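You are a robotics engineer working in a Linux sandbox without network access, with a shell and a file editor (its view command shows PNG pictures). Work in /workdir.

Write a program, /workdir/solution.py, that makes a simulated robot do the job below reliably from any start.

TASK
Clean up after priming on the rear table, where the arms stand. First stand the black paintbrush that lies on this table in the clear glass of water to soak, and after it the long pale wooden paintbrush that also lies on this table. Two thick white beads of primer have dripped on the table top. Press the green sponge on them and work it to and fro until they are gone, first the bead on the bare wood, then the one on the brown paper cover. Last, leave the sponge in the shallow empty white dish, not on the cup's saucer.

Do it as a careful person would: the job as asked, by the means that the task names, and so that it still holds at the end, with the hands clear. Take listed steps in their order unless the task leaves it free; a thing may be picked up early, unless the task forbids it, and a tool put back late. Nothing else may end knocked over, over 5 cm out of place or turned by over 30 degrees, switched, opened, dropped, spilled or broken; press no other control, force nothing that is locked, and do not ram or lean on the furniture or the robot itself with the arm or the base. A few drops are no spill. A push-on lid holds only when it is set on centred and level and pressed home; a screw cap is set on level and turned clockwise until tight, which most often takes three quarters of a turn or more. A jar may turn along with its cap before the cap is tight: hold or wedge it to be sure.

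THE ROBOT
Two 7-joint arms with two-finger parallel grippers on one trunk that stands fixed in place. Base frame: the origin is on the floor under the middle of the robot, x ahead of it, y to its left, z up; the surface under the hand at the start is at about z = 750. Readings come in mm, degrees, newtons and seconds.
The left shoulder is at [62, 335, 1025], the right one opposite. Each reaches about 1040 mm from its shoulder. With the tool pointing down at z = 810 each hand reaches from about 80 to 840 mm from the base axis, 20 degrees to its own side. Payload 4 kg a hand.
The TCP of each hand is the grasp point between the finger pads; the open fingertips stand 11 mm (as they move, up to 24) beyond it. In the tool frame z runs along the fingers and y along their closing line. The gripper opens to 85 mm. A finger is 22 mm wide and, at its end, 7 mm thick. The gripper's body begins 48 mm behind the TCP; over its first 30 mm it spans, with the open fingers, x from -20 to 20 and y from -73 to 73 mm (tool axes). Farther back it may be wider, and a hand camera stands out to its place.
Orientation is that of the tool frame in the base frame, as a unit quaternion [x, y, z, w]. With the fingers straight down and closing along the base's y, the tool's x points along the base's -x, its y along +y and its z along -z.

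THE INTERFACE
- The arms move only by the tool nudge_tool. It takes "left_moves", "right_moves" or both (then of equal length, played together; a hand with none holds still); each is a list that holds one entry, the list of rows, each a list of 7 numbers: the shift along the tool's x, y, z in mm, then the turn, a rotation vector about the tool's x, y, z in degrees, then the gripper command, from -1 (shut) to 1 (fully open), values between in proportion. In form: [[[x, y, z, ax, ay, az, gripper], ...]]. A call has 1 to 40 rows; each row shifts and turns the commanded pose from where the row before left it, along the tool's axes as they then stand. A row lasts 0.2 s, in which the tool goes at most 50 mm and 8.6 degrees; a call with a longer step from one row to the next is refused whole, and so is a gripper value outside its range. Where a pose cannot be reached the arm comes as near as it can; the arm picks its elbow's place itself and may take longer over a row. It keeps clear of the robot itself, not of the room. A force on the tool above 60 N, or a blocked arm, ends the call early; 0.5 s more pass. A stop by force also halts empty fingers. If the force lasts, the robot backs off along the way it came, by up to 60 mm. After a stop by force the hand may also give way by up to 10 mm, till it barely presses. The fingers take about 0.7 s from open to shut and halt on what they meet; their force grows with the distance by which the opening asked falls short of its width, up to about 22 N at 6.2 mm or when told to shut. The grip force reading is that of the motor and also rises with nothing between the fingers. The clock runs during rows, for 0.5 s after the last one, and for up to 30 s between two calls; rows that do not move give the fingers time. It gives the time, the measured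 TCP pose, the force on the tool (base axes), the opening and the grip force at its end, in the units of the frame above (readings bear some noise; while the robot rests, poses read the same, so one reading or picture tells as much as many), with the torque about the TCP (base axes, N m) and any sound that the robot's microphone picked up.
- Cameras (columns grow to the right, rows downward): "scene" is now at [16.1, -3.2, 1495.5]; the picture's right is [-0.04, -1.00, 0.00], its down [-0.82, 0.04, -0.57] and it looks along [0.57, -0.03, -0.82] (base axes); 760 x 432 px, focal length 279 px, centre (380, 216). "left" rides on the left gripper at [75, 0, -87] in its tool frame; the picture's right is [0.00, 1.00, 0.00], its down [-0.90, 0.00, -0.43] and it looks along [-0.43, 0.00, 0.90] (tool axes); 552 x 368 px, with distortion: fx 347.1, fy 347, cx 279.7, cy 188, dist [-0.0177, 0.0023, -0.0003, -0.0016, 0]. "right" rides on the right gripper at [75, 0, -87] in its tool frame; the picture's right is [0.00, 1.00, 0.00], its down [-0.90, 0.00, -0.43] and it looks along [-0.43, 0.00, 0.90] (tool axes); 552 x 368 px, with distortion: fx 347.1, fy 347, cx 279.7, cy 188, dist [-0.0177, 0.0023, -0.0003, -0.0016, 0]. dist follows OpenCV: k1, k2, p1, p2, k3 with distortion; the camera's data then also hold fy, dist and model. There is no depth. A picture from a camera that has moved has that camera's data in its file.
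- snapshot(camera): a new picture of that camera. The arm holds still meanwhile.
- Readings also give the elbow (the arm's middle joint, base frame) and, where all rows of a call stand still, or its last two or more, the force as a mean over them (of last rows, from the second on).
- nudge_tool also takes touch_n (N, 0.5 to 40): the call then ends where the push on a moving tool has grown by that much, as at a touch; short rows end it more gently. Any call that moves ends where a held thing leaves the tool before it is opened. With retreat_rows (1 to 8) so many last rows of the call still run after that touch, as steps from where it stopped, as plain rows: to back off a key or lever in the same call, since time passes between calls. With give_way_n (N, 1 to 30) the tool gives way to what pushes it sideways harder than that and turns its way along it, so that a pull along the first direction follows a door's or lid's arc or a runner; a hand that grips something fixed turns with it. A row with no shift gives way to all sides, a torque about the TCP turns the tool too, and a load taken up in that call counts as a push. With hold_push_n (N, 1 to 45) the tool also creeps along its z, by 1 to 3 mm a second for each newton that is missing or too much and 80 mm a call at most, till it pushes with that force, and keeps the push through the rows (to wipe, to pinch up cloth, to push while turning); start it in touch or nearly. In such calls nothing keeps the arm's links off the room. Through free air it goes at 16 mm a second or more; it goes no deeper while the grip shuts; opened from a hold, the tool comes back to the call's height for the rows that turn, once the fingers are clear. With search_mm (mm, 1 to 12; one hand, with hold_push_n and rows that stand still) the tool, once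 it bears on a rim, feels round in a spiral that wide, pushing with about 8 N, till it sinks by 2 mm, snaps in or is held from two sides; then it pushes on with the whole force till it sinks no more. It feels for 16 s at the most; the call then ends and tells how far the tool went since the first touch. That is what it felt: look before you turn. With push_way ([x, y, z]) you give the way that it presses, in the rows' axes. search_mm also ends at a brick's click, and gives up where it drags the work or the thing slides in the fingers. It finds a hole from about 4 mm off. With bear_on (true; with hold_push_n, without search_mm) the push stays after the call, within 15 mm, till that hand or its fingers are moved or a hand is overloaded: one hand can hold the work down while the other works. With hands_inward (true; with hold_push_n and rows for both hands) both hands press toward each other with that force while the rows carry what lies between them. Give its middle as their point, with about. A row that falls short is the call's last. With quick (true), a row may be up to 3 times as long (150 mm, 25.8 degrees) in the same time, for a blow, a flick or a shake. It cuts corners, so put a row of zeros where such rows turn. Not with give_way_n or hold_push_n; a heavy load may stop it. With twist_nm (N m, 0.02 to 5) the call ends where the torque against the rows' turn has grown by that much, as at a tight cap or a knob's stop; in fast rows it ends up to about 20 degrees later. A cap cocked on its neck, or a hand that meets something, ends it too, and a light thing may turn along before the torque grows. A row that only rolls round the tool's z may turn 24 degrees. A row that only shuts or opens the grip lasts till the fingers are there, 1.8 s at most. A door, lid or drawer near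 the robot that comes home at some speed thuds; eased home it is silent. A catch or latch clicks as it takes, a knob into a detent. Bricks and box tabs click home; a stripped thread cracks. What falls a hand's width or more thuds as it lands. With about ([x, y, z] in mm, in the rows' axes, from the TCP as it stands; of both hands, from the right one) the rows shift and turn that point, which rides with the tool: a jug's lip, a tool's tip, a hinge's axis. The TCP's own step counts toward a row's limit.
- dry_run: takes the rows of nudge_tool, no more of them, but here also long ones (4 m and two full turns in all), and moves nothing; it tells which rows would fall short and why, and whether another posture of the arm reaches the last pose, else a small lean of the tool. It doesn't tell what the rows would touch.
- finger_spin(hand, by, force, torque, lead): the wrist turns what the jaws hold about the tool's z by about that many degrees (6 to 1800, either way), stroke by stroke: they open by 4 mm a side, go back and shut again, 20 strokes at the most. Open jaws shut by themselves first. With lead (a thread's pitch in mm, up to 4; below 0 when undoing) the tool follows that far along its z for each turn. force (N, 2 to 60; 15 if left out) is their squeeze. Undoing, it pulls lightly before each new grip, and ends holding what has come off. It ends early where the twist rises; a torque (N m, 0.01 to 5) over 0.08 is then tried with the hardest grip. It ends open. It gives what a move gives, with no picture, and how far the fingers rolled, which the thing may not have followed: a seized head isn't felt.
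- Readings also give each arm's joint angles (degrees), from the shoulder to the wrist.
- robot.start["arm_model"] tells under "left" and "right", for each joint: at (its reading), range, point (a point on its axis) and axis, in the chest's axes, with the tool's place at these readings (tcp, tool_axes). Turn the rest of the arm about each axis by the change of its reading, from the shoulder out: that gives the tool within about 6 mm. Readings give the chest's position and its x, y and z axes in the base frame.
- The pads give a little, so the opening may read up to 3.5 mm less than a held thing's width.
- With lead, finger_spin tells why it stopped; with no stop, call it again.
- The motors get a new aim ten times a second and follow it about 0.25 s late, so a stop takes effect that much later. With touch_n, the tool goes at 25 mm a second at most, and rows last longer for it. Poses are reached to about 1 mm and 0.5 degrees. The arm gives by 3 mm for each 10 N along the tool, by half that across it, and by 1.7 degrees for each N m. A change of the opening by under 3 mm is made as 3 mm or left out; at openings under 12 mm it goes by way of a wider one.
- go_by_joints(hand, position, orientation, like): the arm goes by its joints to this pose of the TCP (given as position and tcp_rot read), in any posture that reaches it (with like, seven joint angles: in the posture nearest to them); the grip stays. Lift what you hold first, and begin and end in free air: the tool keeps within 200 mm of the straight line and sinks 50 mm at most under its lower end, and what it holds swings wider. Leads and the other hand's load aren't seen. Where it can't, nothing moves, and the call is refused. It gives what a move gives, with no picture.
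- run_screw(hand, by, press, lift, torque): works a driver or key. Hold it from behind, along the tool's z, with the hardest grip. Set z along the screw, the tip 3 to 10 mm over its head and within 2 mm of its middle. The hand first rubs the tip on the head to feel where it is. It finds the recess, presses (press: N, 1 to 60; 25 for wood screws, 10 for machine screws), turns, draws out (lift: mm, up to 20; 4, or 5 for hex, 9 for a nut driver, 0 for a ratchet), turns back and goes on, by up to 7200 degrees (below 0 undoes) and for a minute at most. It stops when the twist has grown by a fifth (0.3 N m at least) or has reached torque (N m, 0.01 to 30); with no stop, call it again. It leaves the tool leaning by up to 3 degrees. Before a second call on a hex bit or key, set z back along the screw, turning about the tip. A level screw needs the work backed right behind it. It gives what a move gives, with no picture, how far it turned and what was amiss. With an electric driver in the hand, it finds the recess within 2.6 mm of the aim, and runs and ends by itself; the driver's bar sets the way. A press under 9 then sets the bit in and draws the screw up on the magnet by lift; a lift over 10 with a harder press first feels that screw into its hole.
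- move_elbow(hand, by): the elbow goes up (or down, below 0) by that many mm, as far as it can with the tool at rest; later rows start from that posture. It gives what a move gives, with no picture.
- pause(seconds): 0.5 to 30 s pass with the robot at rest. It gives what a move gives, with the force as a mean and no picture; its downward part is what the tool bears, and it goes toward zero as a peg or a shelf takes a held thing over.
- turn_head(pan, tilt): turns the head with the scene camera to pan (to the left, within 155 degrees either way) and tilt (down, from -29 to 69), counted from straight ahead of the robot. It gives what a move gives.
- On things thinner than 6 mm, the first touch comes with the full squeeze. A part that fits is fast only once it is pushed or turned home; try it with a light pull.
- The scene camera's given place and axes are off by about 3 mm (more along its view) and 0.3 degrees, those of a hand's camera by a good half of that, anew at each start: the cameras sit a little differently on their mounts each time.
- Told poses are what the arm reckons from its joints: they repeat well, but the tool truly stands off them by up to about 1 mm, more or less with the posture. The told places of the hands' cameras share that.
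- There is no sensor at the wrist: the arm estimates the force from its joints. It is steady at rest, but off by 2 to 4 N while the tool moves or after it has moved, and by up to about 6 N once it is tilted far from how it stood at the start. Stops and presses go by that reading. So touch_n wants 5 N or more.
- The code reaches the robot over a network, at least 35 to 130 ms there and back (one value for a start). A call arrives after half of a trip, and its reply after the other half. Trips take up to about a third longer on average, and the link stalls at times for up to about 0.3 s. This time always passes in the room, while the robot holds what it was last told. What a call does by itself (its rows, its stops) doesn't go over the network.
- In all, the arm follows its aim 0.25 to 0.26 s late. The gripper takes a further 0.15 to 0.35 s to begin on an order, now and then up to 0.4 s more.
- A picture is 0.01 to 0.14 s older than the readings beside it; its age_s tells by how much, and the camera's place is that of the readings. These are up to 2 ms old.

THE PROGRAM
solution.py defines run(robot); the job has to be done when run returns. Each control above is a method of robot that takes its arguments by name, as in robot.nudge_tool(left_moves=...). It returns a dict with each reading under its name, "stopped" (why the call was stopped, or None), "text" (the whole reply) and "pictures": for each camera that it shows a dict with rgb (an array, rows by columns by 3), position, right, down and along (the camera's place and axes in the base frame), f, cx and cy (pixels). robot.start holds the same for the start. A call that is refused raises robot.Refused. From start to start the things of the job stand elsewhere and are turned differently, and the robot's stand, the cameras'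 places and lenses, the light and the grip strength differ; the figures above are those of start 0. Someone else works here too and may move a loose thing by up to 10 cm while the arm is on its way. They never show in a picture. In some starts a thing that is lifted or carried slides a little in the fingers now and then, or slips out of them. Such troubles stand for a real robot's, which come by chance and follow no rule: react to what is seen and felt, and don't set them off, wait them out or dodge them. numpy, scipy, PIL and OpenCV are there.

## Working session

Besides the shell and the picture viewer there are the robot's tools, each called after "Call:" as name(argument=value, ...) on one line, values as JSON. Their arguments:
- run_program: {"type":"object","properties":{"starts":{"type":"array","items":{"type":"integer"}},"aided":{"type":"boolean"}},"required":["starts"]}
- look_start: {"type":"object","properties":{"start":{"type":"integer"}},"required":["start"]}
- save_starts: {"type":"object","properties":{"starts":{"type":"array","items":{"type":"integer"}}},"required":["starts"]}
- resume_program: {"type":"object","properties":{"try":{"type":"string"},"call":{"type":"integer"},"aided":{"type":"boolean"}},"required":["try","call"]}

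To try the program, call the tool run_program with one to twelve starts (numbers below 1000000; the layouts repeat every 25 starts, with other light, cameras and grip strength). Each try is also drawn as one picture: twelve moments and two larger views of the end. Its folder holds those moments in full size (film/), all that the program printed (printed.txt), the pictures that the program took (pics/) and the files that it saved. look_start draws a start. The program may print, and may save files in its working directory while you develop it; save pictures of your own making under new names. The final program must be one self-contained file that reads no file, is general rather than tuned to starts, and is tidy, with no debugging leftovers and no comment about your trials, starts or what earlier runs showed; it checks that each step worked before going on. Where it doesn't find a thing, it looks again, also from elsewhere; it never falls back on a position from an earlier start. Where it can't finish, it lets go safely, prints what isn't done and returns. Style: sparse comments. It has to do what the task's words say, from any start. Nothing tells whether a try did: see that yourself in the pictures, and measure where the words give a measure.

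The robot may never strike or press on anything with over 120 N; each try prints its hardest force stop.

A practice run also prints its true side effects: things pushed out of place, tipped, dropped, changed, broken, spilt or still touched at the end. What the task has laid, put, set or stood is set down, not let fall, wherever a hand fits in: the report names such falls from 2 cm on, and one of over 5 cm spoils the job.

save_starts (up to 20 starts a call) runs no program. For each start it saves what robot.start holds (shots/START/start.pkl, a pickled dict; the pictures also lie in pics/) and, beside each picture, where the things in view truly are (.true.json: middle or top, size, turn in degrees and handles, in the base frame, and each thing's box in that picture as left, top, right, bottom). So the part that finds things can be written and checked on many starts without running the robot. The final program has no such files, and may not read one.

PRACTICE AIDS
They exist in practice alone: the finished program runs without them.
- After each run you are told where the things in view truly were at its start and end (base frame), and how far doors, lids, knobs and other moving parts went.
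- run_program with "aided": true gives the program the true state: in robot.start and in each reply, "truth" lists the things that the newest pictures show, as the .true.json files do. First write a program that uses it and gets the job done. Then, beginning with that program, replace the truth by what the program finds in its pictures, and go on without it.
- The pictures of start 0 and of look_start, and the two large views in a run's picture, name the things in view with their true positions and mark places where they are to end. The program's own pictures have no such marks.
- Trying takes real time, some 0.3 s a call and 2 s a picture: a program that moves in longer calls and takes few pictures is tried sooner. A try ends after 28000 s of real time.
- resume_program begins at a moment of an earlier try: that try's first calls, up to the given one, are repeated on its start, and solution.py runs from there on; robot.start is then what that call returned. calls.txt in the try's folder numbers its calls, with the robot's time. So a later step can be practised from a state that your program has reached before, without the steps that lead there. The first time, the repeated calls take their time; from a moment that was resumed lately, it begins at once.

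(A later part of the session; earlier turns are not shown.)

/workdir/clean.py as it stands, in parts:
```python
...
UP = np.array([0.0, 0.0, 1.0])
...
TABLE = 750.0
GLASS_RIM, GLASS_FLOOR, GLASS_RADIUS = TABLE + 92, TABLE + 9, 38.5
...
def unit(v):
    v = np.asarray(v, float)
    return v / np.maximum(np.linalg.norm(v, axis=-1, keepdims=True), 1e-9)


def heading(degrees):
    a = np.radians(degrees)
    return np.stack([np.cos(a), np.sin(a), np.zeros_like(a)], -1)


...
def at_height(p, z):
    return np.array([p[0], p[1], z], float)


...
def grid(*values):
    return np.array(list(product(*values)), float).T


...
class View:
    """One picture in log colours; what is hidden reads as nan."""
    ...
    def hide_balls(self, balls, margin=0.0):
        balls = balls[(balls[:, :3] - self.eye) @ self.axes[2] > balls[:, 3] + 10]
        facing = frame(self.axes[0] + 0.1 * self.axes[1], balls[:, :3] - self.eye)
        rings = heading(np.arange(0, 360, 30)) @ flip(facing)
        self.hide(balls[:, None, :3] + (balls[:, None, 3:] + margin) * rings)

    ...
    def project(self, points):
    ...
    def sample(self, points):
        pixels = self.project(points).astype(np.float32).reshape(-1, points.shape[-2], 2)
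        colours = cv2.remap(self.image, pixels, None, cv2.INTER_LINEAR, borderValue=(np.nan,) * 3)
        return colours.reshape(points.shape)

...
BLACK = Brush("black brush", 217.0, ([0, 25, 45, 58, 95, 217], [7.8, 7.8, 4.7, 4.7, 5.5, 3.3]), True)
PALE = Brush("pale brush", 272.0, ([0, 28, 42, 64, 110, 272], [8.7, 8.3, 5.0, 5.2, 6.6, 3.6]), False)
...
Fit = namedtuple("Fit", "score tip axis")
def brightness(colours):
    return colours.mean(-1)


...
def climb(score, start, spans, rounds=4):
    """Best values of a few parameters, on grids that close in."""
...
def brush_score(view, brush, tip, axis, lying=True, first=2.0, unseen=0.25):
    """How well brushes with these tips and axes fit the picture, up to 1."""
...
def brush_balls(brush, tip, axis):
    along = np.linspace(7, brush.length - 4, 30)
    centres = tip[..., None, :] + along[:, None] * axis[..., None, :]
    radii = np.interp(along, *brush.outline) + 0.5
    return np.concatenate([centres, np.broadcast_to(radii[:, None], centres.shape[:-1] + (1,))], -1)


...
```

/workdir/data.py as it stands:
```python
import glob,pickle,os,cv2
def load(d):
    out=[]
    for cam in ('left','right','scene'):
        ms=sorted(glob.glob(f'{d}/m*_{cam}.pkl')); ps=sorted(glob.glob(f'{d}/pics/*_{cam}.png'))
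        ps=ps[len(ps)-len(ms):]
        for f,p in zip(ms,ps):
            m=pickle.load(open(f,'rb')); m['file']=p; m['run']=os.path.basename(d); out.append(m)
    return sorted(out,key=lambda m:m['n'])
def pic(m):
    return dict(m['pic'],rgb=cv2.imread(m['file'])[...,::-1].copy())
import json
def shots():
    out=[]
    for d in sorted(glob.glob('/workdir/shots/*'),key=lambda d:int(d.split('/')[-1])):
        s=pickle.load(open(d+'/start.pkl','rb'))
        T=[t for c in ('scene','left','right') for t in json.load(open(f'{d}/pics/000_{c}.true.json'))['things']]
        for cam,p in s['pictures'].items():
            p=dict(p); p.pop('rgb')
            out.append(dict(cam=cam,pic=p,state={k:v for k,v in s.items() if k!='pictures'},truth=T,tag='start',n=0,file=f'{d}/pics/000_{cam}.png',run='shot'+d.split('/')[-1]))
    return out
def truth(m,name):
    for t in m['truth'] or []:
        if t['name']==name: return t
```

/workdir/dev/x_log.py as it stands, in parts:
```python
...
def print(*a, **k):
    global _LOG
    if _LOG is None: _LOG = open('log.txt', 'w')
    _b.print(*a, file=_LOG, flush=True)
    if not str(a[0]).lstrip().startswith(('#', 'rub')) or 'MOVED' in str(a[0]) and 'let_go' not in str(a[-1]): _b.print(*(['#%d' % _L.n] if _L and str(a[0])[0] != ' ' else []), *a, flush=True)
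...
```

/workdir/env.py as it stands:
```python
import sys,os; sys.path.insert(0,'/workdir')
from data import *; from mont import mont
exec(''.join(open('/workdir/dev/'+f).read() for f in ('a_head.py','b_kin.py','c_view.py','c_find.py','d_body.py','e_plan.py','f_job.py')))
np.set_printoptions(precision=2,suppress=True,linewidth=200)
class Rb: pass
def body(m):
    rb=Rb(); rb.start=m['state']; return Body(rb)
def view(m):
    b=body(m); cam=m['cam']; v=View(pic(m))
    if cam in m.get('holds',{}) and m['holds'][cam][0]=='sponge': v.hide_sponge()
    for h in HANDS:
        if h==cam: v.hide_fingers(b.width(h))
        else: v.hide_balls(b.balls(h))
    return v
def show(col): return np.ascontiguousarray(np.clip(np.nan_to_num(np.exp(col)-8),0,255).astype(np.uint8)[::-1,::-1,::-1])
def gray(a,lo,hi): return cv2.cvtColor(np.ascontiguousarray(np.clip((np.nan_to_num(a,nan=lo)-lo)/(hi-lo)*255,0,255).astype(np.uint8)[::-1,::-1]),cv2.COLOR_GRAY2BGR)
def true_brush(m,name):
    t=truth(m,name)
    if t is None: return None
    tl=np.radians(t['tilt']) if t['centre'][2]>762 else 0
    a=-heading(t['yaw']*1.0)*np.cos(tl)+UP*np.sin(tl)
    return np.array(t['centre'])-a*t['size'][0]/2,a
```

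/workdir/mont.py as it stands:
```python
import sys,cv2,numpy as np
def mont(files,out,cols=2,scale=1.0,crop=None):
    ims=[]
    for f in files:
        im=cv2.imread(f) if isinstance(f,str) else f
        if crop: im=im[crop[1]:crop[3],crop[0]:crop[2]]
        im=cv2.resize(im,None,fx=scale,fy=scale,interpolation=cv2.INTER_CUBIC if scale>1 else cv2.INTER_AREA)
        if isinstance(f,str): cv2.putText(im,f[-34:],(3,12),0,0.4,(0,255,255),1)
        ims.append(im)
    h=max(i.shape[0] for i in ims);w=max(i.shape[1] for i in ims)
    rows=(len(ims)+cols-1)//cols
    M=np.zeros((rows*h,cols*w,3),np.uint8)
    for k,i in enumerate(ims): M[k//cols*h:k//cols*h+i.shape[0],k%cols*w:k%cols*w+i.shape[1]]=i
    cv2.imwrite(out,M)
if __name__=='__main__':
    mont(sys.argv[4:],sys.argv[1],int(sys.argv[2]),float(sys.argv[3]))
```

Call:
run_program(starts=[17,18,20], aided=true)

```text
start 17: the program ran to its end; ended at 334 s after 165 calls; force stops 0; side effects: none; picture: runs/013_start17/film.png
truly, at the start (base frame, mm): flat paintbrush middle [748.0, 360.0, 755.0], turned 30.0 degrees; brush water glass middle [571.0, 351.0, 796.0], turned 159.0 degrees; bristle paintbrush middle [562.0, -231.0, 756.0], turned 90.0 degrees; sponge middle [491.0, -101.0, 766.0]; drip dish middle [467.0, -546.0, 758.0], turned 92.0 degrees; glass pebble middle [348.0, -19.0, 753.0], turned -150.0 degrees; plastic wrapping film middle [558.0, 80.0, 754.0], its own corners [[720.0, 26.0, 758.0], [642.0, 230.0, 754.0], [404.0, 124.0, 762.0], [475.0, -29.0, 782.0]], 90% lying open
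truly, at the end (base frame, mm): flat paintbrush middle [580.0, 317.0, 849.0], turned 101.0 degrees; brush water glass middle [571.0, 351.0, 796.0], turned 159.0 degrees; bristle paintbrush middle [584.0, 401.0, 874.0], turned -114.0 degrees; sponge middle [468.0, -543.0, 779.0]; drip dish middle [467.0, -545.0, 758.0], turned 92.0 degrees
truly, parts that move: glasses case lid turns from 0 (shut) to 95 (open) degrees: -0 at the start, -0 to -0 on the way, -0 at the end; easel prop leg turns from 0 (shut) to 43 (open) degrees: 42.7 at the start, 42.7 to 42.7 on the way, 42.7 at the end
#14 Done: find the two beads
#54 Done: stand the black brush in the glass
#91 Done: stand the pale brush in the glass
#130 Done: wipe the bead off the wood
#141 Done: wipe the bead off the paper
#155 Done: leave the sponge in the dish
#165 Done: check the brushes and clear the hands
#165 time 333.5 calls 165

start 18: the program ran to its end; ended at 512 s after 253 calls; force stops 0; side effects: none; picture: runs/013_start18/film.png
truly, at the start (base frame, mm): flat paintbrush middle [816.0, -53.0, 755.0], turned 68.0 degrees; brush water glass middle [681.0, 281.0, 796.0], turned 30.0 degrees; bristle paintbrush middle [531.0, -425.0, 756.0], turned 2.0 degrees; sponge middle [474.0, -340.0, 766.0]; drip dish middle [389.0, -551.0, 758.0], turned -20.0 degrees; glass pebble middle [326.0, -165.0, 753.0], turned -110.0 degrees; plastic wrapping film middle [558.0, -20.0, 754.0], its own corners [[720.0, -74.0, 758.0], [642.0, 130.0, 754.0], [404.0, 24.0, 762.0], [475.0, -129.0, 782.0]], 90% lying open
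truly, at the end (base frame, mm): flat paintbrush middle [679.0, 246.0, 850.0], turned 87.0 degrees; brush water glass middle [681.0, 281.0, 796.0], turned 30.0 degrees; bristle paintbrush middle [670.0, 334.0, 877.0], turned -90.0 degrees; sponge middle [391.0, -552.0, 779.0]; drip dish middle [389.0, -551.0, 758.0], turned -20.0 degrees
truly, parts that move: easel prop leg turns from 0 (shut) to 43 (open) degrees: 42.7 at the start, 42.7 to 42.7 on the way, 42.7 at the end; glasses case lid turns from 0 (shut) to 95 (open) degrees: -0 at the start, -0 to -0 on the way, -0 at the end
#14 Done: find the two beads
  #32 MOVED flat paintbrush [814.0, -52.0, 756.0] -> [727.0, -30.0, 758.0] 68.0 68.0 slide_inward bring_nearer:black
#73 Done: stand the black brush in the glass
  #110 MOVED bristle paintbrush [481.0, -219.0, 756.0] -> [423.0, -209.0, 756.0] -178.0 -178.0 pick:pale soak:pale
  #113 MOVED bristle paintbrush [422.0, -213.0, 756.0] -> [422.0, -221.0, 757.0] 178.0 -179.0 pick:pale soak:pale
#118 Trouble: the pale brush is not pinched at the place that was aimed at
#131 Done: stand the pale brush in the glass
#167 Done: wipe the bead off the wood
#187 Done: wipe the bead off the paper
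#200 Done: leave the sponge in the dish
#253 Done: check the brushes and clear the hands
#253 time 512.0 calls 253

start 20: the program ran to its end; ended at 484 s after 257 calls; force stops 0; side effects: none; picture: runs/013_start20/film.png
truly, at the start (base frame, mm): flat paintbrush middle [802.0, -121.0, 755.0], turned -160.0 degrees; brush water glass middle [612.0, 298.0, 796.0], turned 106.0 degrees; bristle paintbrush middle [577.0, -299.0, 756.0], turned -91.0 degrees; sponge middle [445.0, -363.0, 766.0]; drip dish middle [378.0, -574.0, 758.0], turned 29.0 degrees; plastic wrapping film middle [508.0, 30.0, 754.0], its own corners [[670.0, -24.0, 758.0], [592.0, 179.0, 754.0], [354.0, 74.0, 762.0], [425.0, -79.0, 782.0]], 90% lying open
truly, at the end (base frame, mm): flat paintbrush middle [610.0, 333.0, 849.0], turned -87.0 degrees; brush water glass middle [611.0, 298.0, 796.0], turned 106.0 degrees; bristle paintbrush middle [633.0, 249.0, 877.0], turned 124.0 degrees; sponge middle [377.0, -575.0, 779.0]; drip dish middle [378.0, -574.0, 758.0], turned 28.0 degrees
truly, parts that move: easel prop leg turns from 0 (shut) to 43 (open) degrees: 42.7 at the start, 42.7 to 42.7 on the way, 42.7 at the end; small easel prop leg turns from 0 (shut) to 39 (open) degrees: 38.9 at the start, 38.9 to 38.9 on the way, 38.9 at the end; glasses case lid turns from 0 (shut) to 95 (open) degrees: -0 at the start, -0 to -0 on the way, -0 at the end
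#14 Done: find the two beads
#56 Done: stand the black brush in the glass
#141 Trouble: the pale brush is not seen standing in the glass
#152 Done: stand the pale brush in the glass
#188 Done: wipe the bead off the wood
#188 Trouble: the sponge cannot be brought to the bead
#234 Done: wipe the bead off the paper
#247 Done: leave the sponge in the dish
#257 Done: check the brushes and clear the hands
#257 time 483.9 calls 257
```

```bash
cd /workdir && grep -v '^ *rub' runs/013_start18/log.txt | grep -A40 'Done: leave' | cut -c1-220; grep 'fit_standing' runs/013_start18/log.txt | head -3| cut -c1-220; echo; grep -v '^ *rub' runs/013_start20/log.txt | sed -n '/Done: stand the black/,/Done: wipe the bead off the paper/p' | cut -c1-240
```

```text
Done: leave the sponge in the dish
#205 t=426 confirm glass guess (0.75 [681.1 278.6 841. ] -180/0) -> (0.79 [681.5 278.7 841. ] -180/0) true [681.0, 281.0, 796.0] 30.0 [750.0, 842.0]
#208 t=429 fit_standing black brush mid [678.9 245.7 845.7] (0.95 [681.1 312.2 760. ] 88/52) true [678.0, 246.0, 850.0] 87.0 [759.0, 940.0]
#208 t=429 fit_standing pale brush mid [675.6 228.7 881.4] (0.28 [678.2 290.  760. ] 88/63) true [421.0, -224.0, 756.0] -178.0 [748.0, 764.0]
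#211 t=432 confirm glass guess (0.79 [681.5 278.7 841. ] -180/0) -> (0.76 [680.4 278.9 841. ] -180/0) true [681.0, 281.0, 796.0] 30.0 [750.0, 842.0]
#214 t=434 fit_standing black brush mid [678.4 246.3 845.1] (0.95 [680.9 313.6 760. ] 88/52) true [678.0, 246.0, 850.0] 87.0 [759.0, 940.0]
#214 t=434 fit_standing pale brush mid [642.9 246.9 876. ] (0.29 [678.4 308.4 760. ] 60/59) true [421.0, -224.0, 756.0] -178.0 [748.0, 764.0]
#219 t=442 confirm pale brush guess (0.87 [ 477.9 -219.3  755.5] -178/0) -> (0.70 [ 429.  -223.6  755.5] -178/0) true [421.0, -224.0, 756.0] -178.0 [748.0, 764.0]
#225 t=455 feel [pick] left 4.3 F [0.0, 0.8, 1.1] touch
#231 t=467 fit_lying pinch6 (0.71 [ 424.9 -227.1  755.5] -178/0) along -6 dist 399
#231 t=467 fit_lying pinch105 (0.69 [ 423.5 -227.1  755.5] -178/0) along -7 dist 399
#231 t=467 pick right 10 {'for_glass': True} z [-20.7  -0.6 -97.8] y -0 fit 0.84 tip [-154.8   -0.9   54.9] w 10.7 true [421.0, -225.0, 757.0] -178.0 [745.0, 768.0]
#237 t=480 fit_held 0.65 dtip [-1.1 -3.4  2.2] mid [665.6 343.1 995.3] (0.65 [664.3 282.6 873.6] -91/64) nominal [665.6 343.  994.9] side 0.82 w [10.7] true [666.0, 337.0, 987.0] -91.0 [860.0, 1114.0]
#238 t=487 feel [stand] left 8.9 F [0.7, 1.0, 1.5] touch
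#248 t=504 confirm glass guess (0.63 [683.6 281.8 841. ] -180/0) -> (0.66 [681.3 278.9 841. ] -180/0) true [681.0, 281.0, 796.0] 30.0 [750.0, 842.0]
#251 t=507 fit_standing black brush mid [679.9 245.5 846.3] (0.95 [684.3 311.1 760. ] 86/53) true [679.0, 246.0, 850.0] 87.0 [759.0, 940.0]
#251 t=507 fit_standing pale brush mid [671.2 327.3 868.3] (0.74 [669.7 245.  760. ] -91/53) true [670.0, 334.0, 877.0] -90.0 [763.0, 991.0]
Done: check the brushes and clear the hands
time 512.0 calls 253
#73 t=161 fit_standing black brush mid [678.9 244.8 846.7] (0.95 [683.3 309.8 760. ] 86/53) true [678.0, 246.0, 850.0] 87.0 [759.0, 940.0]
#131 t=271 fit_standing black brush mid [679.3 244.7 847. ] (0.95 [682.2 309.4 760. ] 87/53) true [678.0, 246.0, 850.0] 87.0 [759.0, 940.0]
#131 t=271 fit_standing pale brush mid [656.2 235.6 869.7] (0.31 [679.4 312.5 760. ] 73/54) true [421.0, -224.0, 756.0] -178.0 [748.0, 764.0]

Done: stand the black brush in the glass
#61 t=117 confirm pale brush guess (0.42 [ 954.7 -609.1  755.5] 91/0) -> None true [577.0, -299.0, 756.0] -91.0 [748.0, 764.0]
#65 t=124 survey False roll [ 870.9 -369.1  975. ]
#68 t=130 confirm pale brush guess (0.42 [706.6 416.6 755.5] -125/0) -> None true [577.0, -299.0, 756.0] -91.0 [748.0, 764.0]
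#73 t=139 confirm pale brush guess (0.41 [ 954.5 -605.3  755.5] 91/0) -> None true [577.0, -299.0, 756.0] -91.0 [748.0, 764.0]
#105 t=183 survey True roll [ 871.  -368.3  975. ]
#108 t=193 confirm pale brush guess (0.77 [ 577.9 -299.4  755.5] -91/0) -> (0.78 [ 576.9 -299.5  755.5] -91/0) true [577.0, -299.0, 756.0] -91.0 [748.0, 764.0]
#114 t=206 feel [pick] left 4.0 F [-0.3, -1.2, 1.3] touch
#120 t=221 fit_lying pinch6 (0.55 [ 576.  -299.1  755.5] -91/0) along 0 dist 499
#120 t=221 fit_lying pinch105 (0.55 [ 576.  -302.4  755.5] -90/0) along -3 dist 499
#120 t=221 pick right 10 {'for_glass': True} z [   0.3    0.  -100. ] y -0 fit 0.67 tip [157.7  -0.1  18.9] w 12.8 true [578.0, -299.0, 756.0] -90.0 [748.0, 764.0]
#127 t=240 fit_held 0.58 dtip [-1.6  2.  -4.6] mid [631.5 242.6 991.6] (0.58 [600.7 292.2 868.8] 122/65) nominal [631.1 241.  996.8] side 0.66 w [12.8] true [631.0, 241.0, 997.0] 122.0 [869.0, 1124.0]
#128 t=246 feel [stand] left 1.6 F [-1.1, 0.9, 2.5] 
#138 t=264 confirm glass guess (0.60 [609.  305.6 841. ] -180/0) -> (0.68 [611.6 304.  841. ] -180/0) true [611.0, 298.0, 796.0] 106.0 [750.0, 842.0]
#141 t=267 fit_standing black brush mid [610.7 341.7 855.5] (0.86 [614.7 290.3 760. ] -86/62) true [610.0, 333.0, 849.0] -87.0 [759.0, 939.0]
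#141 t=267 fit_standing pale brush mid [631.3 257.  877. ] (0.29 [596.7 317.  760. ] 120/59) true [633.0, 249.0, 877.0] 124.0 [763.0, 991.0]
Trouble: the pale brush is not seen standing in the glass
#146 t=275 survey False roll [ 870.1 -368.2  975. ]
#149 t=279 confirm glass guess (0.68 [611.6 304.  841. ] -180/0) -> (0.65 [608.8 303.6 841. ] -180/0) true [611.0, 298.0, 796.0] 106.0 [750.0, 842.0]
#152 t=282 fit_standing black brush mid [607.1 337.9 847.5] (0.54 [610.7 273.9 760. ] -87/54) true [610.0, 333.0, 849.0] -87.0 [759.0, 939.0]
#152 t=282 fit_standing pale brush mid [628.1 256.4 875.3] (0.33 [592.8 319.4 760. ] 119/58) true [633.0, 249.0, 877.0] 124.0 [763.0, 991.0]
Done: stand the pale brush in the glass
#156 t=288 survey False roll [ 870.9 -369.   975. ]
#156 t=288 strongest [sponge_hand] (0.64 [ 374.6 -582.8  765. ] -180/0) true [445.0, -363.0, 766.0] None 782.0 true [378.0, -574.0, 758.0] 29.0 [750.0, 766.0]
#159 t=293 confirm sponge guess (0.66 [ 443.  -372.6  750. ] -10/0) -> (0.88 [ 444.2 -363.9  750. ] 174/0) true [445.0, -363.0, 766.0] None 782.0
#162 t=296 strongest [sponge_hand] (0.88 [ 444.5 -363.   750. ] 173/0) true [445.0, -363.0, 766.0] None 782.0 true [378.0, -574.0, 758.0] 29.0 [750.0, 766.0]
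#164 t=300 feel [sponge_hand] left 0.8 F [1.0, -0.2, 1.4] 
#172 t=314 feel [rub] left 5.0 F [-1.0, 0.1, 7.0] 
#178 t=332 white_marks left 15 seen 0.99 sponge in tool [ 2.7  0.4 28.8] w 38.4 g 6.0
#182 t=339 feel [rub] left 5.1 F [0.2, -1.1, 9.2] 
#188 t=358 white_marks left 0 seen 0.97 sponge in tool [ 2.7  1.  28.7] w 38.4 g 5.2
Done: wipe the bead off the wood
#188 NO ROUTE right rub dry runs 0 goals 48 q [154.2 -40.6 123.5  76.   37.3  50.3 -90.1]
Trouble: the sponge cannot be brought to the bead
#194 t=371 feel [lay_down] left 1.6 F [0.1, -2.5, 4.6] 
#200 t=381 survey False roll [ 870.9 -369.   975. ]
#202 t=383 survey False roll [ 870.1 -368.2  975. ]
#202 t=383 strongest [sponge_hand] (0.64 [ 374.7 -582.8  765. ] -180/0) true [520.0, -145.0, 766.0] None 782.0 true [378.0, -574.0, 758.0] 29.0 [750.0, 766.0]
#205 t=389 confirm sponge guess (0.61 [ 517.7 -152.5  750. ] -70/0) -> (0.87 [ 519.8 -146.3  750. ] -66/0) true [520.0, -145.0, 766.0] None 782.0
#208 t=392 strongest [sponge_hand] (0.87 [ 519.6 -145.5  750. ] -66/0) true [520.0, -145.0, 766.0] None 782.0 true [378.0, -574.0, 758.0] 29.0 [750.0, 766.0]
#210 t=396 feel [sponge_hand] left 0.5 F [0.4, -0.4, 0.5] 
#218 t=409 feel [rub] left 4.5 F [-0.2, -1.7, 7.7] 
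#224 t=427 white_marks left 10 seen 1.00 sponge in tool [ 0.2  0.1 29.6] w 38.4 g 5.9
#228 t=434 feel [rub] left 4.8 F [-0.7, -1.3, 8.0] 
#234 t=453 white_marks left 0 seen 0.97 sponge in tool [ 0.1  0.6 30.2] w 38.4 g 5.6
Done: wipe the bead off the paper
```

```bash
cd /workdir && cat evals.py; grep -h "fit_standing pale" runs/00[789]*/log.txt runs/01*/log.txt | sed 's/.*(\(0\.[0-9]*\) .*true \[[^,]*,[^,]*, \([0-9]*\).*/\1 \2/' | sort -n | head -24 | tr '\n' ';'; python tags.py runs/013_start20,runs/013_start18 "138,141,149,152,128,131,205,208" 3 1 2>&1 | tail -3; cat tags.py
```

```text
from evalh import *
import warnings; warnings.simplefilter('ignore')
M=[m for d in sorted(glob.glob('runs/00[67]*')) for m in load(d) if m['tag'].startswith('confirm:glass') and 'load' in m]
kinds=[dict(s=0.15,even=0.6,one=0.7),dict(s=0.1,even=0.6,one=0.7,k=1.5,m=0.85),dict(s=0.1,c=1,even=0.5,one=0.7,k=1.5,m=0.85,o=1.5),dict(s=0.1,mid=1,even=0.6,one=0.7,k=2.5,m=0.9)]
prev=None; res=[]
for m in M:
    v=view(m); g=truth(m,'brush water glass')
    if g is None: continue
    glass=np.array(g['centre'],float); tb=truth(m,'flat paintbrush'); tp=truth(m,'bristle paintbrush')
    if tb and tb['centre'][2]>800:
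        f=fit_standing(v,BLACK,glass); v.hide_balls(brush_balls(BLACK,f.tip,f.axis),1.5)
    inn=tp is not None and tp['centre'][2]>800
    def pose(azimuth, aside, foot):
        out, across = heading(azimuth), heading(azimuth + 90)
        tip = at_height(glass, GLASS_FLOOR + 1) - foot[:, None] * out + aside[:, None] * across
        lip = np.sqrt(31 ** 2 - np.minimum(np.abs(aside), 30) ** 2)
        return tip, unit((foot + lip)[:, None] * out + (GLASS_RIM - GLASS_FLOOR) * UP)
    s=f"{m['run']:12s} {m['n']:3d} {'IN ' if inn else '-  '}"
    sets=[[v]]
    if prev and prev[0]['run']==m['run'] and m['n']-prev[0]['n']<5 and np.linalg.norm(v.eye-prev[1].eye)>100: sets.append([v,prev[1]])
    for vs in sets:
      for ki,k in enumerate(kinds):
        bs=make(k); sc=lambda *x: np.mean([bs(u,PALE,*pose(*x),first=90) for u in vs],0)
        tr=grid(np.arange(0, 360, 3), np.arange(-18, 19, 3), (12, 20, 28))
        b,val=climb(sc,tr[:,np.argmax(sc(*tr))],(3,3,4),3)
        t,a=pose(*val[:,None]); mid=(t+a*136)[0]
        s+=f" | {b:.2f} "+(f"{np.linalg.norm(mid-tp['centre']):3.0f}" if inn else '   ')
        res.append((len(vs),ki,inn,b))
      s+=' ##'
    if inn or len(sets)>1: print(s)
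    prev=(m,v)
res=np.array(res)
for n in (1,2):
  for ki in range(len(kinds)):
    r=res[(res[:,0]==n)&(res[:,1]==ki)]; print(n,ki,'neg max %.2f pos min %.2f'%(r[r[:,2]==0,3].max(),r[r[:,2]==1,3].min()))
0.28 756;0.29 756;0.29 875;0.29 877;0.30 875;0.31 756;0.33 877;0.34 876;0.35 875;0.35 875;0.36 879;0.37 875;0.39 875;0.39 875;0.39 876;0.39 876;0.39 877;0.40 875;0.41 876;0.41 876;0.41 879;0.42 876;0.42 876;0.42 877;import sys,cv2
from mont import mont
from data import *
pat=sys.argv[2].split(','); cols=int(sys.argv[3]); sc=float(sys.argv[4])
ims=[]
for d in sys.argv[1].split(','):
  for m in load(d):
    if any((m['tag']+' '+m['cam']).startswith(p) or p==str(m['n']) for p in pat):
        im=cv2.imread(m['file'])
        if im.shape[1]>552: im=im[30:398,100:652]
        im=im.copy(); cv2.putText(im,f"{m['run'][:3]} {m['n']} {m['tag']} {m['cam']}",(3,16),0,0.6,(0,255,255),2); ims.append(im)
mont(ims,'/workdir/view/a.png',cols,sc)
```

```bash
cd /workdir && python - <<'E'
from data import *; from mont import mont
ims=[]
for d,ns in (('runs/013_start20',(138,141,149,152)),('runs/013_start18',(128,131))):
    for m in load(d):
        if m['n'] in ns:
            im=cv2.imread(m['file']); cv2.putText(im,f"{m['run']} {m['n']} {m['cam']}",(3,16),0,0.6,(0,255,255),2); ims.append(im)
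mont(ims,'view/a.png',2,1.2)
E
```

```text
(no output)
```

View /workdir/view/a.png

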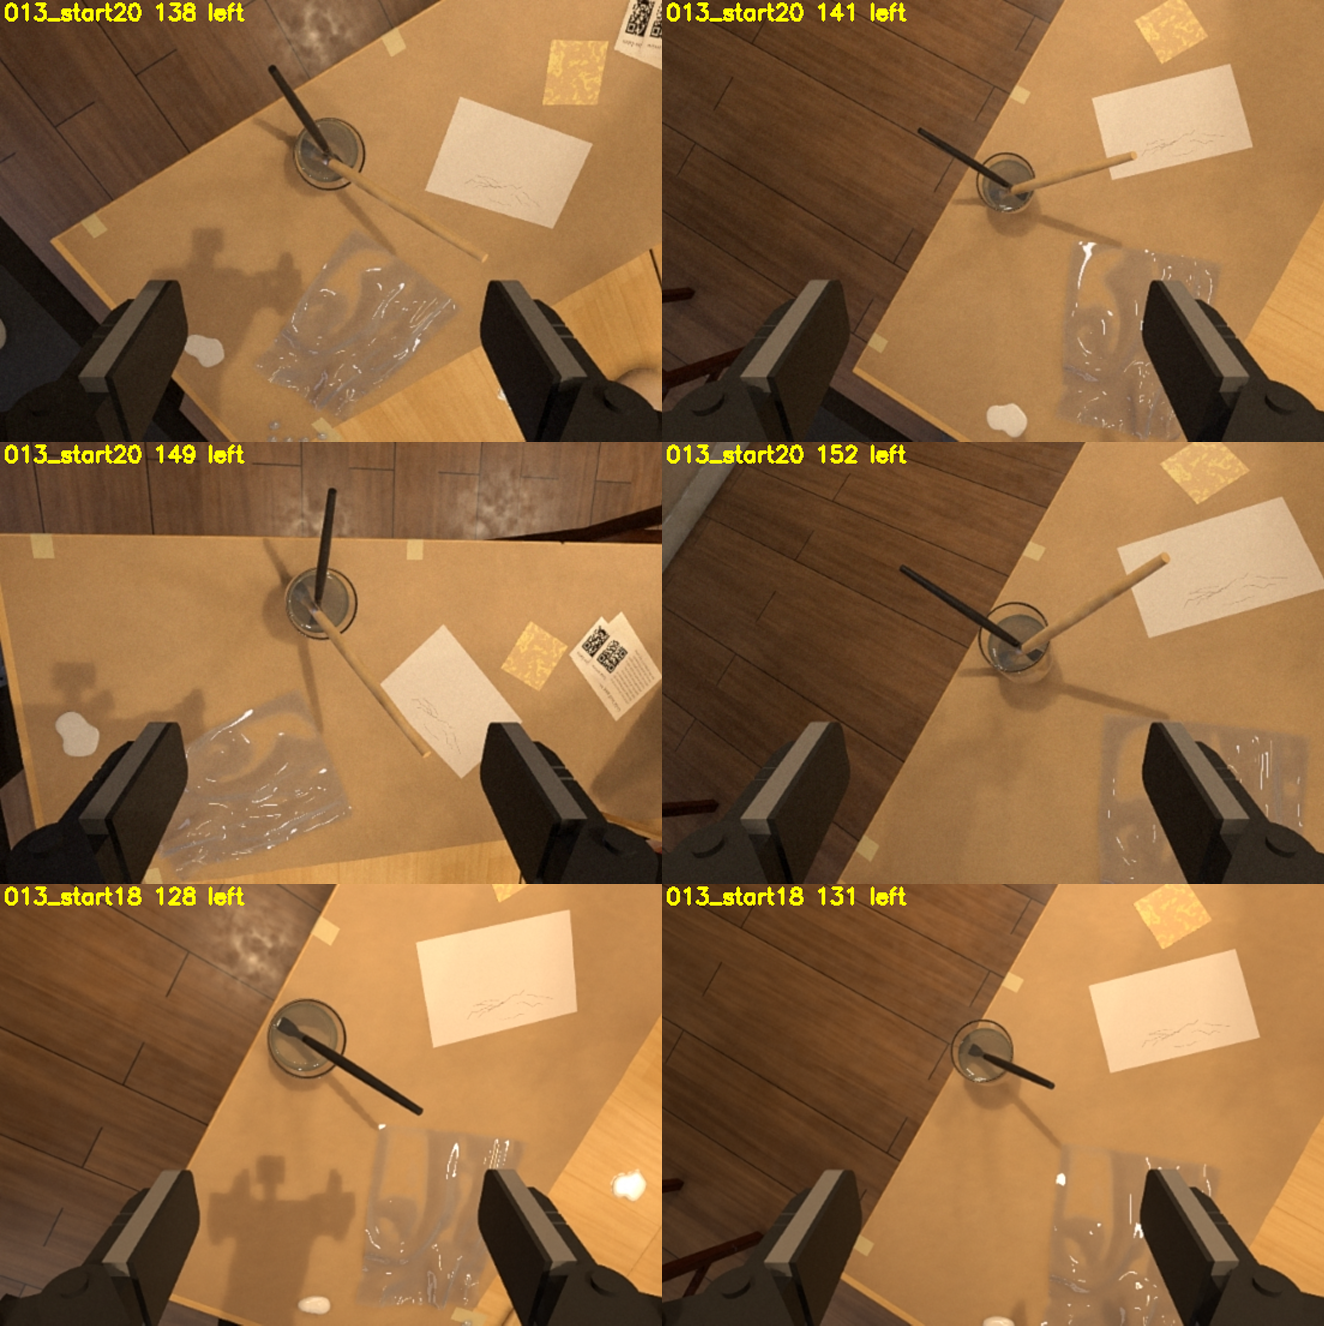

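```bash
cd /workdir && cat > standset.py <<'E'
from env import *
import glob,warnings; warnings.simplefilter('ignore')
S=[]
for d in sorted(glob.glob('runs/00[789]*')+glob.glob('runs/01*')):
    M=load(d) if glob.glob(d+'/m*.pkl') else []
    for a,b in zip(M,M[1:]):
        if b['tag'].startswith('standing') and a['tag'].startswith('confirm:glass') and b['truth']:
            tr={n:(truth(b,k) or truth(a,k)) for n,k in (('black','flat paintbrush'),('pale','bristle paintbrush'),('glass','brush water glass'))}
            S.append(dict(run=b['run'],n=b['n'],views=[view(a),view(b)],glass=b['known']['glass'][1],tr=tr,rods=b['rods']))
for s in S:
    for v in s['views']: v.image=v.image.astype(np.float16)
    s['views']=[v.__dict__ for v in s['views']]
pickle.dump(S,open('standset.pkl','wb')); print(len(S),sum(s['tr']['pale'] is not None and s['tr']['pale']['centre'][2]>800 for s in S))
e=np.array([(s['glass']-s['tr']['glass']['centre'])[:2] for s in S if s['tr']['glass']]); print(e.mean(0),e.std(0),np.sort(np.linalg.norm(e,axis=1))[-8:])
E
python standset.py; ls -la standset.pkl; df -h /workdir | tail -1; du -sh runs
```

```text
144 92
[-0.6   0.14] [1.63 1.58] [4.26 4.62 5.22 5.32 5.63 5.93 6.01 6.03]
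-rw-r--r-- 1 agent agent 351459392 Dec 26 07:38 standset.pkl
/dev/vda        252G  3.1G   79G   4% /
1.2G	runs
```

```bash
cd /workdir && cat > t_stand.py <<'E'
from env import *
import warnings,copy; warnings.simplefilter('ignore')
from multiprocessing import Pool
S=pickle.load(open('standset.pkl','rb'))
def mk(d):
    v=View.__new__(View); v.__dict__.update(d); v.image=d['image'].astype(np.float32); return v
def fit(views,brush,glass,first=90,unseen=0.25,each=None,feet=(12,20,28)):
    def pose(azimuth, aside, foot):
        out, across = heading(azimuth), heading(azimuth + 90)
        tip = at_height(glass, GLASS_FLOOR + 1) - foot[:, None] * out + aside[:, None] * across
        lip = np.sqrt(31 ** 2 - np.minimum(np.abs(aside), 30) ** 2)
        return tip, unit((foot + lip)[:, None] * out + (GLASS_RIM - GLASS_FLOOR) * UP)
    def score(vs,*values):
        return np.mean([brush_score(view, brush, *pose(*values), lying=False, first=first,unseen=unseen) for view in vs], 0)
    trials = grid(np.arange(0, 360, 3), np.arange(-18, 19, 3), feet)
    best, values = climb(partial(score,views), trials[:, np.argmax(score(views,*trials))], (3, 3, 4), 3)
    if each:
        r=[climb(partial(score,[v]),values,each,3) for v in views]
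        best=np.mean([x[0] for x in r]); values=np.mean([x[1] for x in r],0)
    return Fit(best, *(v[0] for v in pose(*values[:, None])))
K=eval(sys.argv[1])
def one(s):
    out=[]
    for k in K:
        k=dict(k); margin=k.pop('margin',1.5)
        vs=[mk(d) for d in s['views']]
        b=fit(vs,BLACK,s['glass'],**k)
        tb=s['tr']['black']; binn=tb is not None and tb['centre'][2]>800
        if binn:
            for v in vs: v.hide_balls(brush_balls(BLACK,b.tip,b.axis),margin)
        p=fit(vs,PALE,s['glass'],**k); tp=s['tr']['pale']; inn=tp is not None and tp['centre'][2]>800
        out.append((binn,b.score,inn,p.score,np.linalg.norm(p.tip+136*p.axis-tp['centre']) if inn else 0))
    return out
if __name__=='__main__':
    R=np.array(Pool(2).map(one,S),float)
    for i,k in enumerate(K):
        r=R[:,i]; print(k)
        print('  black pos',np.sort(r[r[:,0]>0,1])[:3],'neg',np.sort(r[r[:,0]==0,1])[-3:])
        pos=np.flatnonzero(r[:,2]>0); neg=np.flatnonzero(r[:,2]==0)
        pos=pos[np.argsort(r[pos,3])]; neg=neg[np.argsort(-r[neg,3])]
        print('  pale pos',r[pos[:8],3],'med %.2f'%np.median(r[pos,3]),'neg',r[neg[:6],3],'med %.2f'%np.median(r[neg,3]),'err',np.sort(r[pos,4])[-4:])
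        print('    ',[(S[j]['run'],S[j]['n']) for j in list(pos[:3])+list(neg[:3])])
E
time python t_stand.py "[{},dict(unseen=0),dict(unseen=0,each=(2,3,4)),dict(unseen=0,each=(2,3,4),first=60),dict(unseen=0,each=(2,3,4),margin=3)]"
```

```text
{}
  black pos [0.5  0.54 0.54] neg [0.06 0.06 0.07]
  pale pos [0.29 0.3  0.3  0.33 0.34 0.34 0.36 0.36] med 0.51 neg [0.38 0.35 0.34 0.33 0.33 0.3 ] med 0.23 err [11.38 11.62 11.7  12.94]
     [('011_start63', 178), ('013_start20', 141), ('011_start63', 184), ('008_start12', 47), ('008_start9', 51), ('011_start59', 56)]
{'unseen': 0}
  black pos [0.5  0.54 0.54] neg [0.06 0.06 0.07]
  pale pos [0.28 0.3  0.3  0.33 0.34 0.34 0.36 0.36] med 0.52 neg [0.38 0.35 0.33 0.33 0.32 0.3 ] med 0.21 err [10.13 11.04 11.15 12.94]
     [('011_start63', 178), ('013_start20', 141), ('011_start63', 184), ('008_start12', 47), ('010_start37', 81), ('011_start63', 54)]
{'unseen': 0, 'each': (2, 3, 4)}
  black pos [0.53 0.7  0.74] neg [0.07 0.07 0.08]
  pale pos [0.31 0.34 0.34 0.38 0.41 0.41 0.43 0.43] med 0.60 neg [0.41 0.41 0.37 0.35 0.35 0.34] med 0.25 err [10.25 10.98 12.   12.1 ]
     [('011_start63', 178), ('011_start63', 184), ('013_start20', 141), ('008_start12', 47), ('010_start37', 81), ('010_start52', 89)]
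{'unseen': 0, 'each': (2, 3, 4), 'first': 60}
  black pos [0.49 0.55 0.75] neg [0.05 0.06 0.06]
  pale pos [0.29 0.29 0.3  0.36 0.37 0.37 0.38 0.39] med 0.59 neg [0.37 0.34 0.33 0.33 0.33 0.32] med 0.23 err [10.74 10.76 10.82 12.02]
     [('011_start63', 178), ('011_start63', 184), ('013_start20', 141), ('008_start12', 47), ('010_start52', 89), ('013_start18', 73)]
{'unseen': 0, 'each': (2, 3, 4), 'margin': 3}
  black pos [0.53 0.7  0.74] neg [0.07 0.07 0.08]
  pale pos [0.33 0.34 0.34 0.38 0.38 0.41 0.41 0.42] med 0.60 neg [0.4  0.35 0.35 0.34 0.34 0.33] med 0.25 err [ 9.69 10.22 10.25 11.64]
     [('011_start63', 184), ('011_start63', 178), ('013_start20', 141), ('008_start12', 47), ('009_start34', 77), ('011_start63', 54)]
real	3m22.009s
user	5m16.469s
sys	1m21.710s
```

```bash
cd /workdir && cat > t_stand2.py <<'E'
import sys; sys.argv=['x','[]']
from t_stand import *
want=[('008_start12', 47), ('010_start37', 81), ('010_start52', 89),('011_start63', 54),('009_start34', 77),('011_start63', 178), ('011_start63', 184)]
ims=[]
for s in S:
    if (s['run'],s['n']) in want:
        vs=[mk(d) for d in s['views']]; k=dict(unseen=0,each=(2,3,4))
        b=fit(vs,BLACK,s['glass'],**k)
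        for v in vs: v.hide_balls(brush_balls(BLACK,b.tip,b.axis),1.5)
        p=fit(vs,PALE,s['glass'],**k)
        for v in vs:
            im=np.ascontiguousarray(np.clip(np.nan_to_num(np.exp(v.image)-8),0,255).astype(np.uint8)[...,::-1])
            side=unit(np.cross(p.axis,p.tip-v.eye))
            for q in v.project(p.tip+np.outer(np.arange(90,273,20),p.axis)+12*side): cv2.circle(im,tuple(int(x) for x in q),1,(255,0,0),-1)
            c=v.project(at_height(s['glass'],900)[None])[0].astype(int); x=np.clip(c[0]-170,0,212); y=np.clip(c[1]-130,0,108)
            im=im[y:y+260,x:x+340].copy(); cv2.putText(im,f"{s['run']} {s['n']} {p.score:.2f}",(3,16),0,0.55,(0,255,255),2); ims.append(im)
mont(ims,'view/a.png',4,1.1)
E
python t_stand2.py
```

```text
(no output)
```

View /workdir/view/a.png

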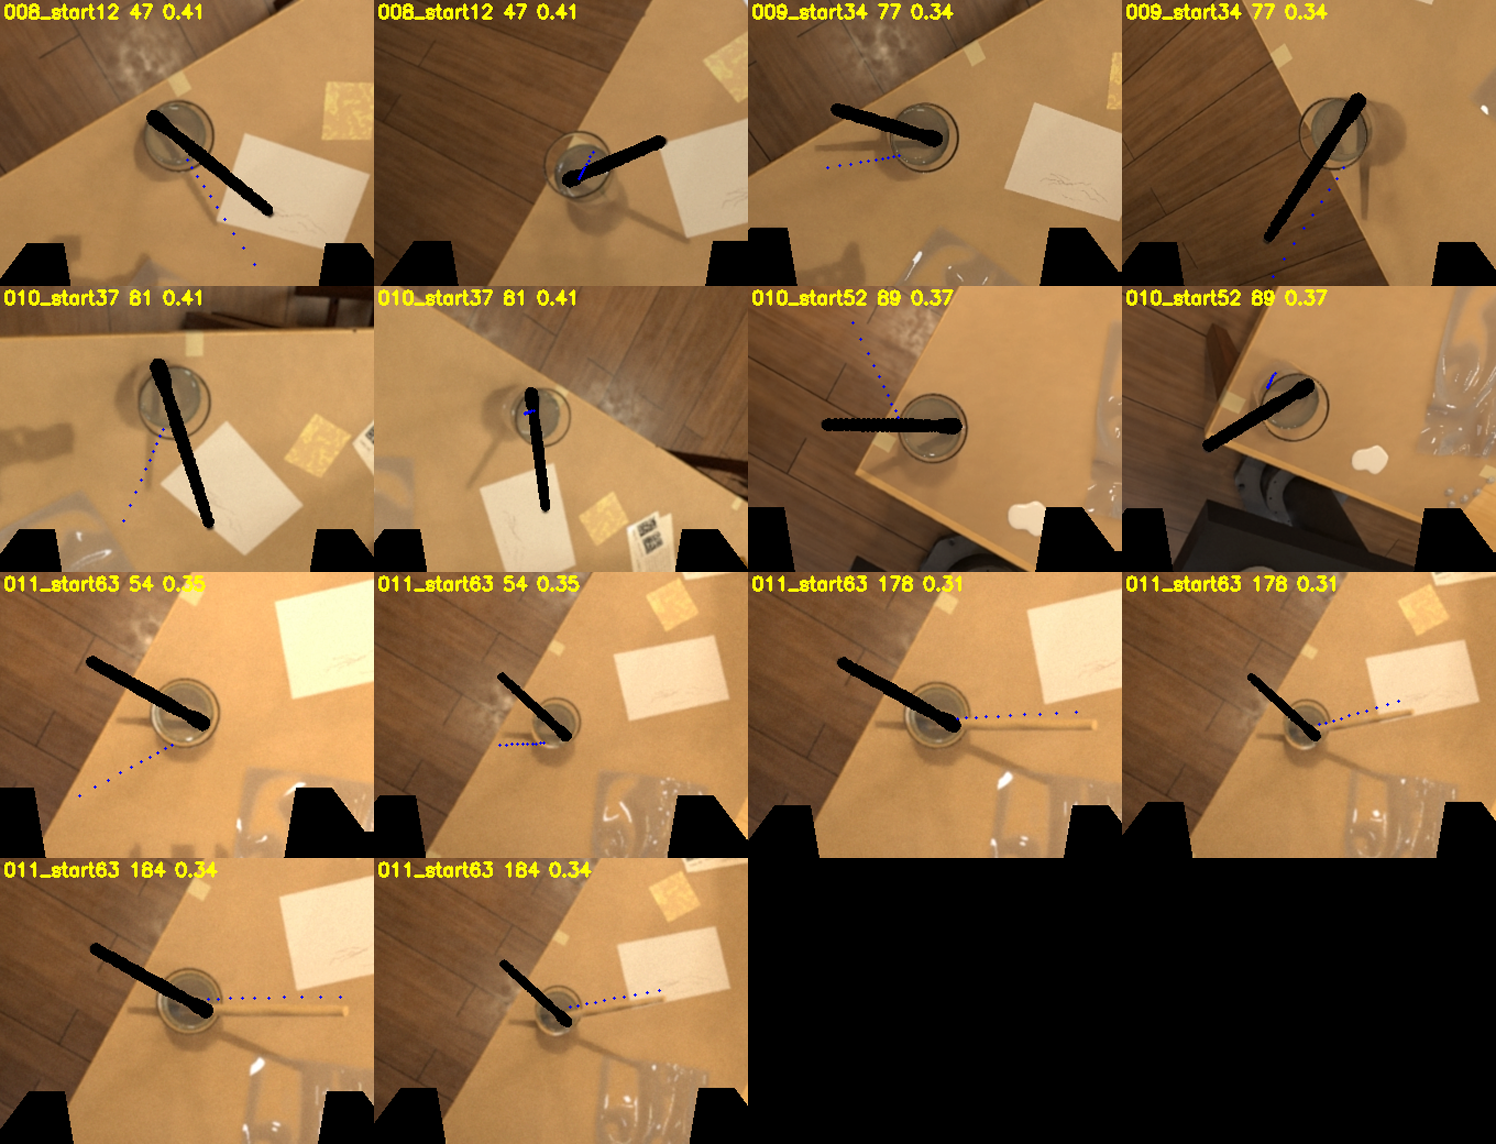

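```bash
cd /workdir && cat > t_stand3.py <<'E'
from env import *
import warnings,copy,time; warnings.simplefilter('ignore')
from multiprocessing import Pool
S=pickle.load(open('standset.pkl','rb'))
def mk(d):
    v=View.__new__(View); v.__dict__.update(d); v.image=d['image'].astype(np.float32); return v
def poser(glass):
    def pose(azimuth, aside, foot):
        out, across = heading(azimuth), heading(azimuth + 90)
        tip = at_height(glass, GLASS_FLOOR + 1) - foot[:, None] * out + aside[:, None] * across
        lip = np.sqrt(31 ** 2 - np.minimum(np.abs(aside), 30) ** 2)
        return tip, unit((foot + lip)[:, None] * out + (GLASS_RIM - GLASS_FLOOR) * UP)
    return pose
def fit(views,brush,glass,first=90,unseen=0,each=(2,3,4),fore=0.4,mix=0.5,top=1,dark=None):
    pose=poser(glass)
    def one(view,*values):
        tip,axis=pose(*values)
        s=brush_score(view, brush, tip,axis, lying=False, first=first,unseen=unseen)
        if fore:
            broad=np.linalg.norm(np.cross(axis,unit(tip+180*axis-view.eye)),axis=-1); s=s*np.minimum(1,broad/fore)
        if dark and not brush.dark:
            ref=np.nanmedian(brightness(view.sample(at_height(glass,TABLE)+np.array([70,90,110,130])[:,None,None]*heading(np.arange(90,450,10)))))
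            own=np.nanmedian(brightness(view.sample(tip[:,None]+np.arange(120,261,20)[:,None]*axis[:,None])),1)
            s=s*np.nan_to_num(np.clip(1+(own-ref+dark[0])/dark[1],0,1))
        return s
    def comb(s): return (1-mix)*np.mean(s,0)+mix*np.min(s,0)
    def score(*values): return comb([one(v,*values) for v in views])
    trials = grid(np.arange(0, 360, 3), np.arange(-18, 19, 3), (12, 20, 28))
    best, values = climb(score, trials[:, np.argmax(score(*trials))], (3, 3, 4), 3)
    r=None
    if each:
        r=[climb(partial(one,v),values,each,3) for v in views]
        best=comb([x[0] for x in r]); values=np.mean([x[1] for x in r],0)
    return Fit(best, *(v[0] for v in pose(*values[:, None])))
K=eval(sys.argv[1])
def black(s):
    return fit([mk(d) for d in s['views']],BLACK,s['glass'],mix=0,fore=0)
def one(a):
    s,b=a
    out=[]; vs=[mk(d) for d in s['views']]
    if b[0]>0.3:
        for v in vs: v.hide_balls(brush_balls(BLACK,b[1],b[2]),1.5)
    for k in K:
        p=fit(vs,PALE,s['glass'],**k); tp=s['tr']['pale']; inn=tp is not None and tp['centre'][2]>800
        out.append((inn,p.score,np.linalg.norm(p.tip+136*p.axis-tp['centre']) if inn else 0))
    return out
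def blk(i): return tuple(black(S[i]))
def run_i(i): return one((S[i],B[i]))
if __name__=='__main__':
    if not os.path.exists('standblack.pkl'): pickle.dump(Pool(2).map(blk,range(len(S))),open('standblack.pkl','wb'))
    B=pickle.load(open('standblack.pkl','rb'))
    R=np.array(Pool(2).map(run_i,range(len(S))),float)
    for i,k in enumerate(K):
        r=R[:,i]; print(k)
        pos=np.flatnonzero(r[:,0]>0); neg=np.flatnonzero(r[:,0]==0)
        pos=pos[np.argsort(r[pos,1])]; neg=neg[np.argsort(-r[neg,1])]
        print('  pos',r[pos[:8],1],'med %.2f'%np.median(r[pos,1]),'neg',r[neg[:6],1],'med %.2f'%np.median(r[neg,1]),'err',np.sort(r[pos,2])[-3:])
        print('    ',[(S[j]['run'],S[j]['n']) for j in list(pos[:3])+list(neg[:3])])
E
export OMP_NUM_THREADS=1 OPENBLAS_NUM_THREADS=1; time python t_stand3.py "[dict(mix=0),dict(mix=0.5),dict(mix=1),dict(mix=0.5,dark=(0.05,0.15)),dict(mix=0.5,first=60),dict(mix=0.5,fore=0.55,each=None)]"
```

```text
{'mix': 0}
  pos [0.31 0.34 0.34 0.38 0.41 0.41 0.43 0.43] med 0.60 neg [0.35 0.34 0.33 0.33 0.31 0.3 ] med 0.21 err [10.98 12.   12.1 ]
     [('011_start63', 178), ('011_start63', 184), ('013_start20', 141), ('013_start18', 131), ('013_start18', 208), ('009_start34', 77)]
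{'mix': 0.5}
  pos [0.29 0.31 0.33 0.37 0.38 0.39 0.39 0.4 ] med 0.57 neg [0.31 0.29 0.29 0.25 0.24 0.23] med 0.17 err [12.   12.1  12.87]
     [('011_start63', 184), ('011_start63', 178), ('011_start63', 91), ('013_start18', 208), ('013_start18', 131), ('013_start18', 73)]
{'mix': 1}
  pos [0.26 0.27 0.28 0.3  0.3  0.3  0.31 0.32] med 0.50 neg [0.28 0.28 0.25 0.25 0.2  0.2 ] med 0.15 err [11.49 12.   12.87]
     [('011_start63', 184), ('011_start63', 178), ('010_start38', 331), ('013_start18', 208), ('013_start18', 73), ('009_start30', 49)]
{'mix': 0.5, 'dark': (0.05, 0.15)}
  pos [0.21 0.25 0.26 0.29 0.29 0.29 0.3  0.31] med 0.50 neg [0.28 0.25 0.19 0.19 0.18 0.15] med 0.11 err [ 9.55 10.24 12.  ]
     [('008_start11', 101), ('008_start14', 83), ('008_start7', 263), ('013_start18', 214), ('013_start18', 131), ('008_start1', 54)]
{'mix': 0.5, 'first': 60}
  pos [0.25 0.27 0.32 0.32 0.32 0.37 0.37 0.38] med 0.54 neg [0.3  0.29 0.28 0.24 0.24 0.23] med 0.16 err [ 9.83 10.2  10.32]
     [('011_start63', 184), ('011_start63', 178), ('011_start63', 91), ('013_start18', 208), ('013_start18', 131), ('013_start18', 73)]
{'mix': 0.5, 'fore': 0.55, 'each': None}
  pos [0.26 0.27 0.28 0.3  0.3  0.3  0.31 0.31] med 0.45 neg [0.28 0.27 0.26 0.21 0.21 0.18] med 0.15 err [11.32 11.58 13.22]
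     [('008_start4', 103), ('011_start63', 184), ('011_start63', 91), ('013_start18', 73), ('013_start18', 208), ('013_start18', 131)]
real	3m0.722s
user	4m48.951s
sys	1m8.882s
```

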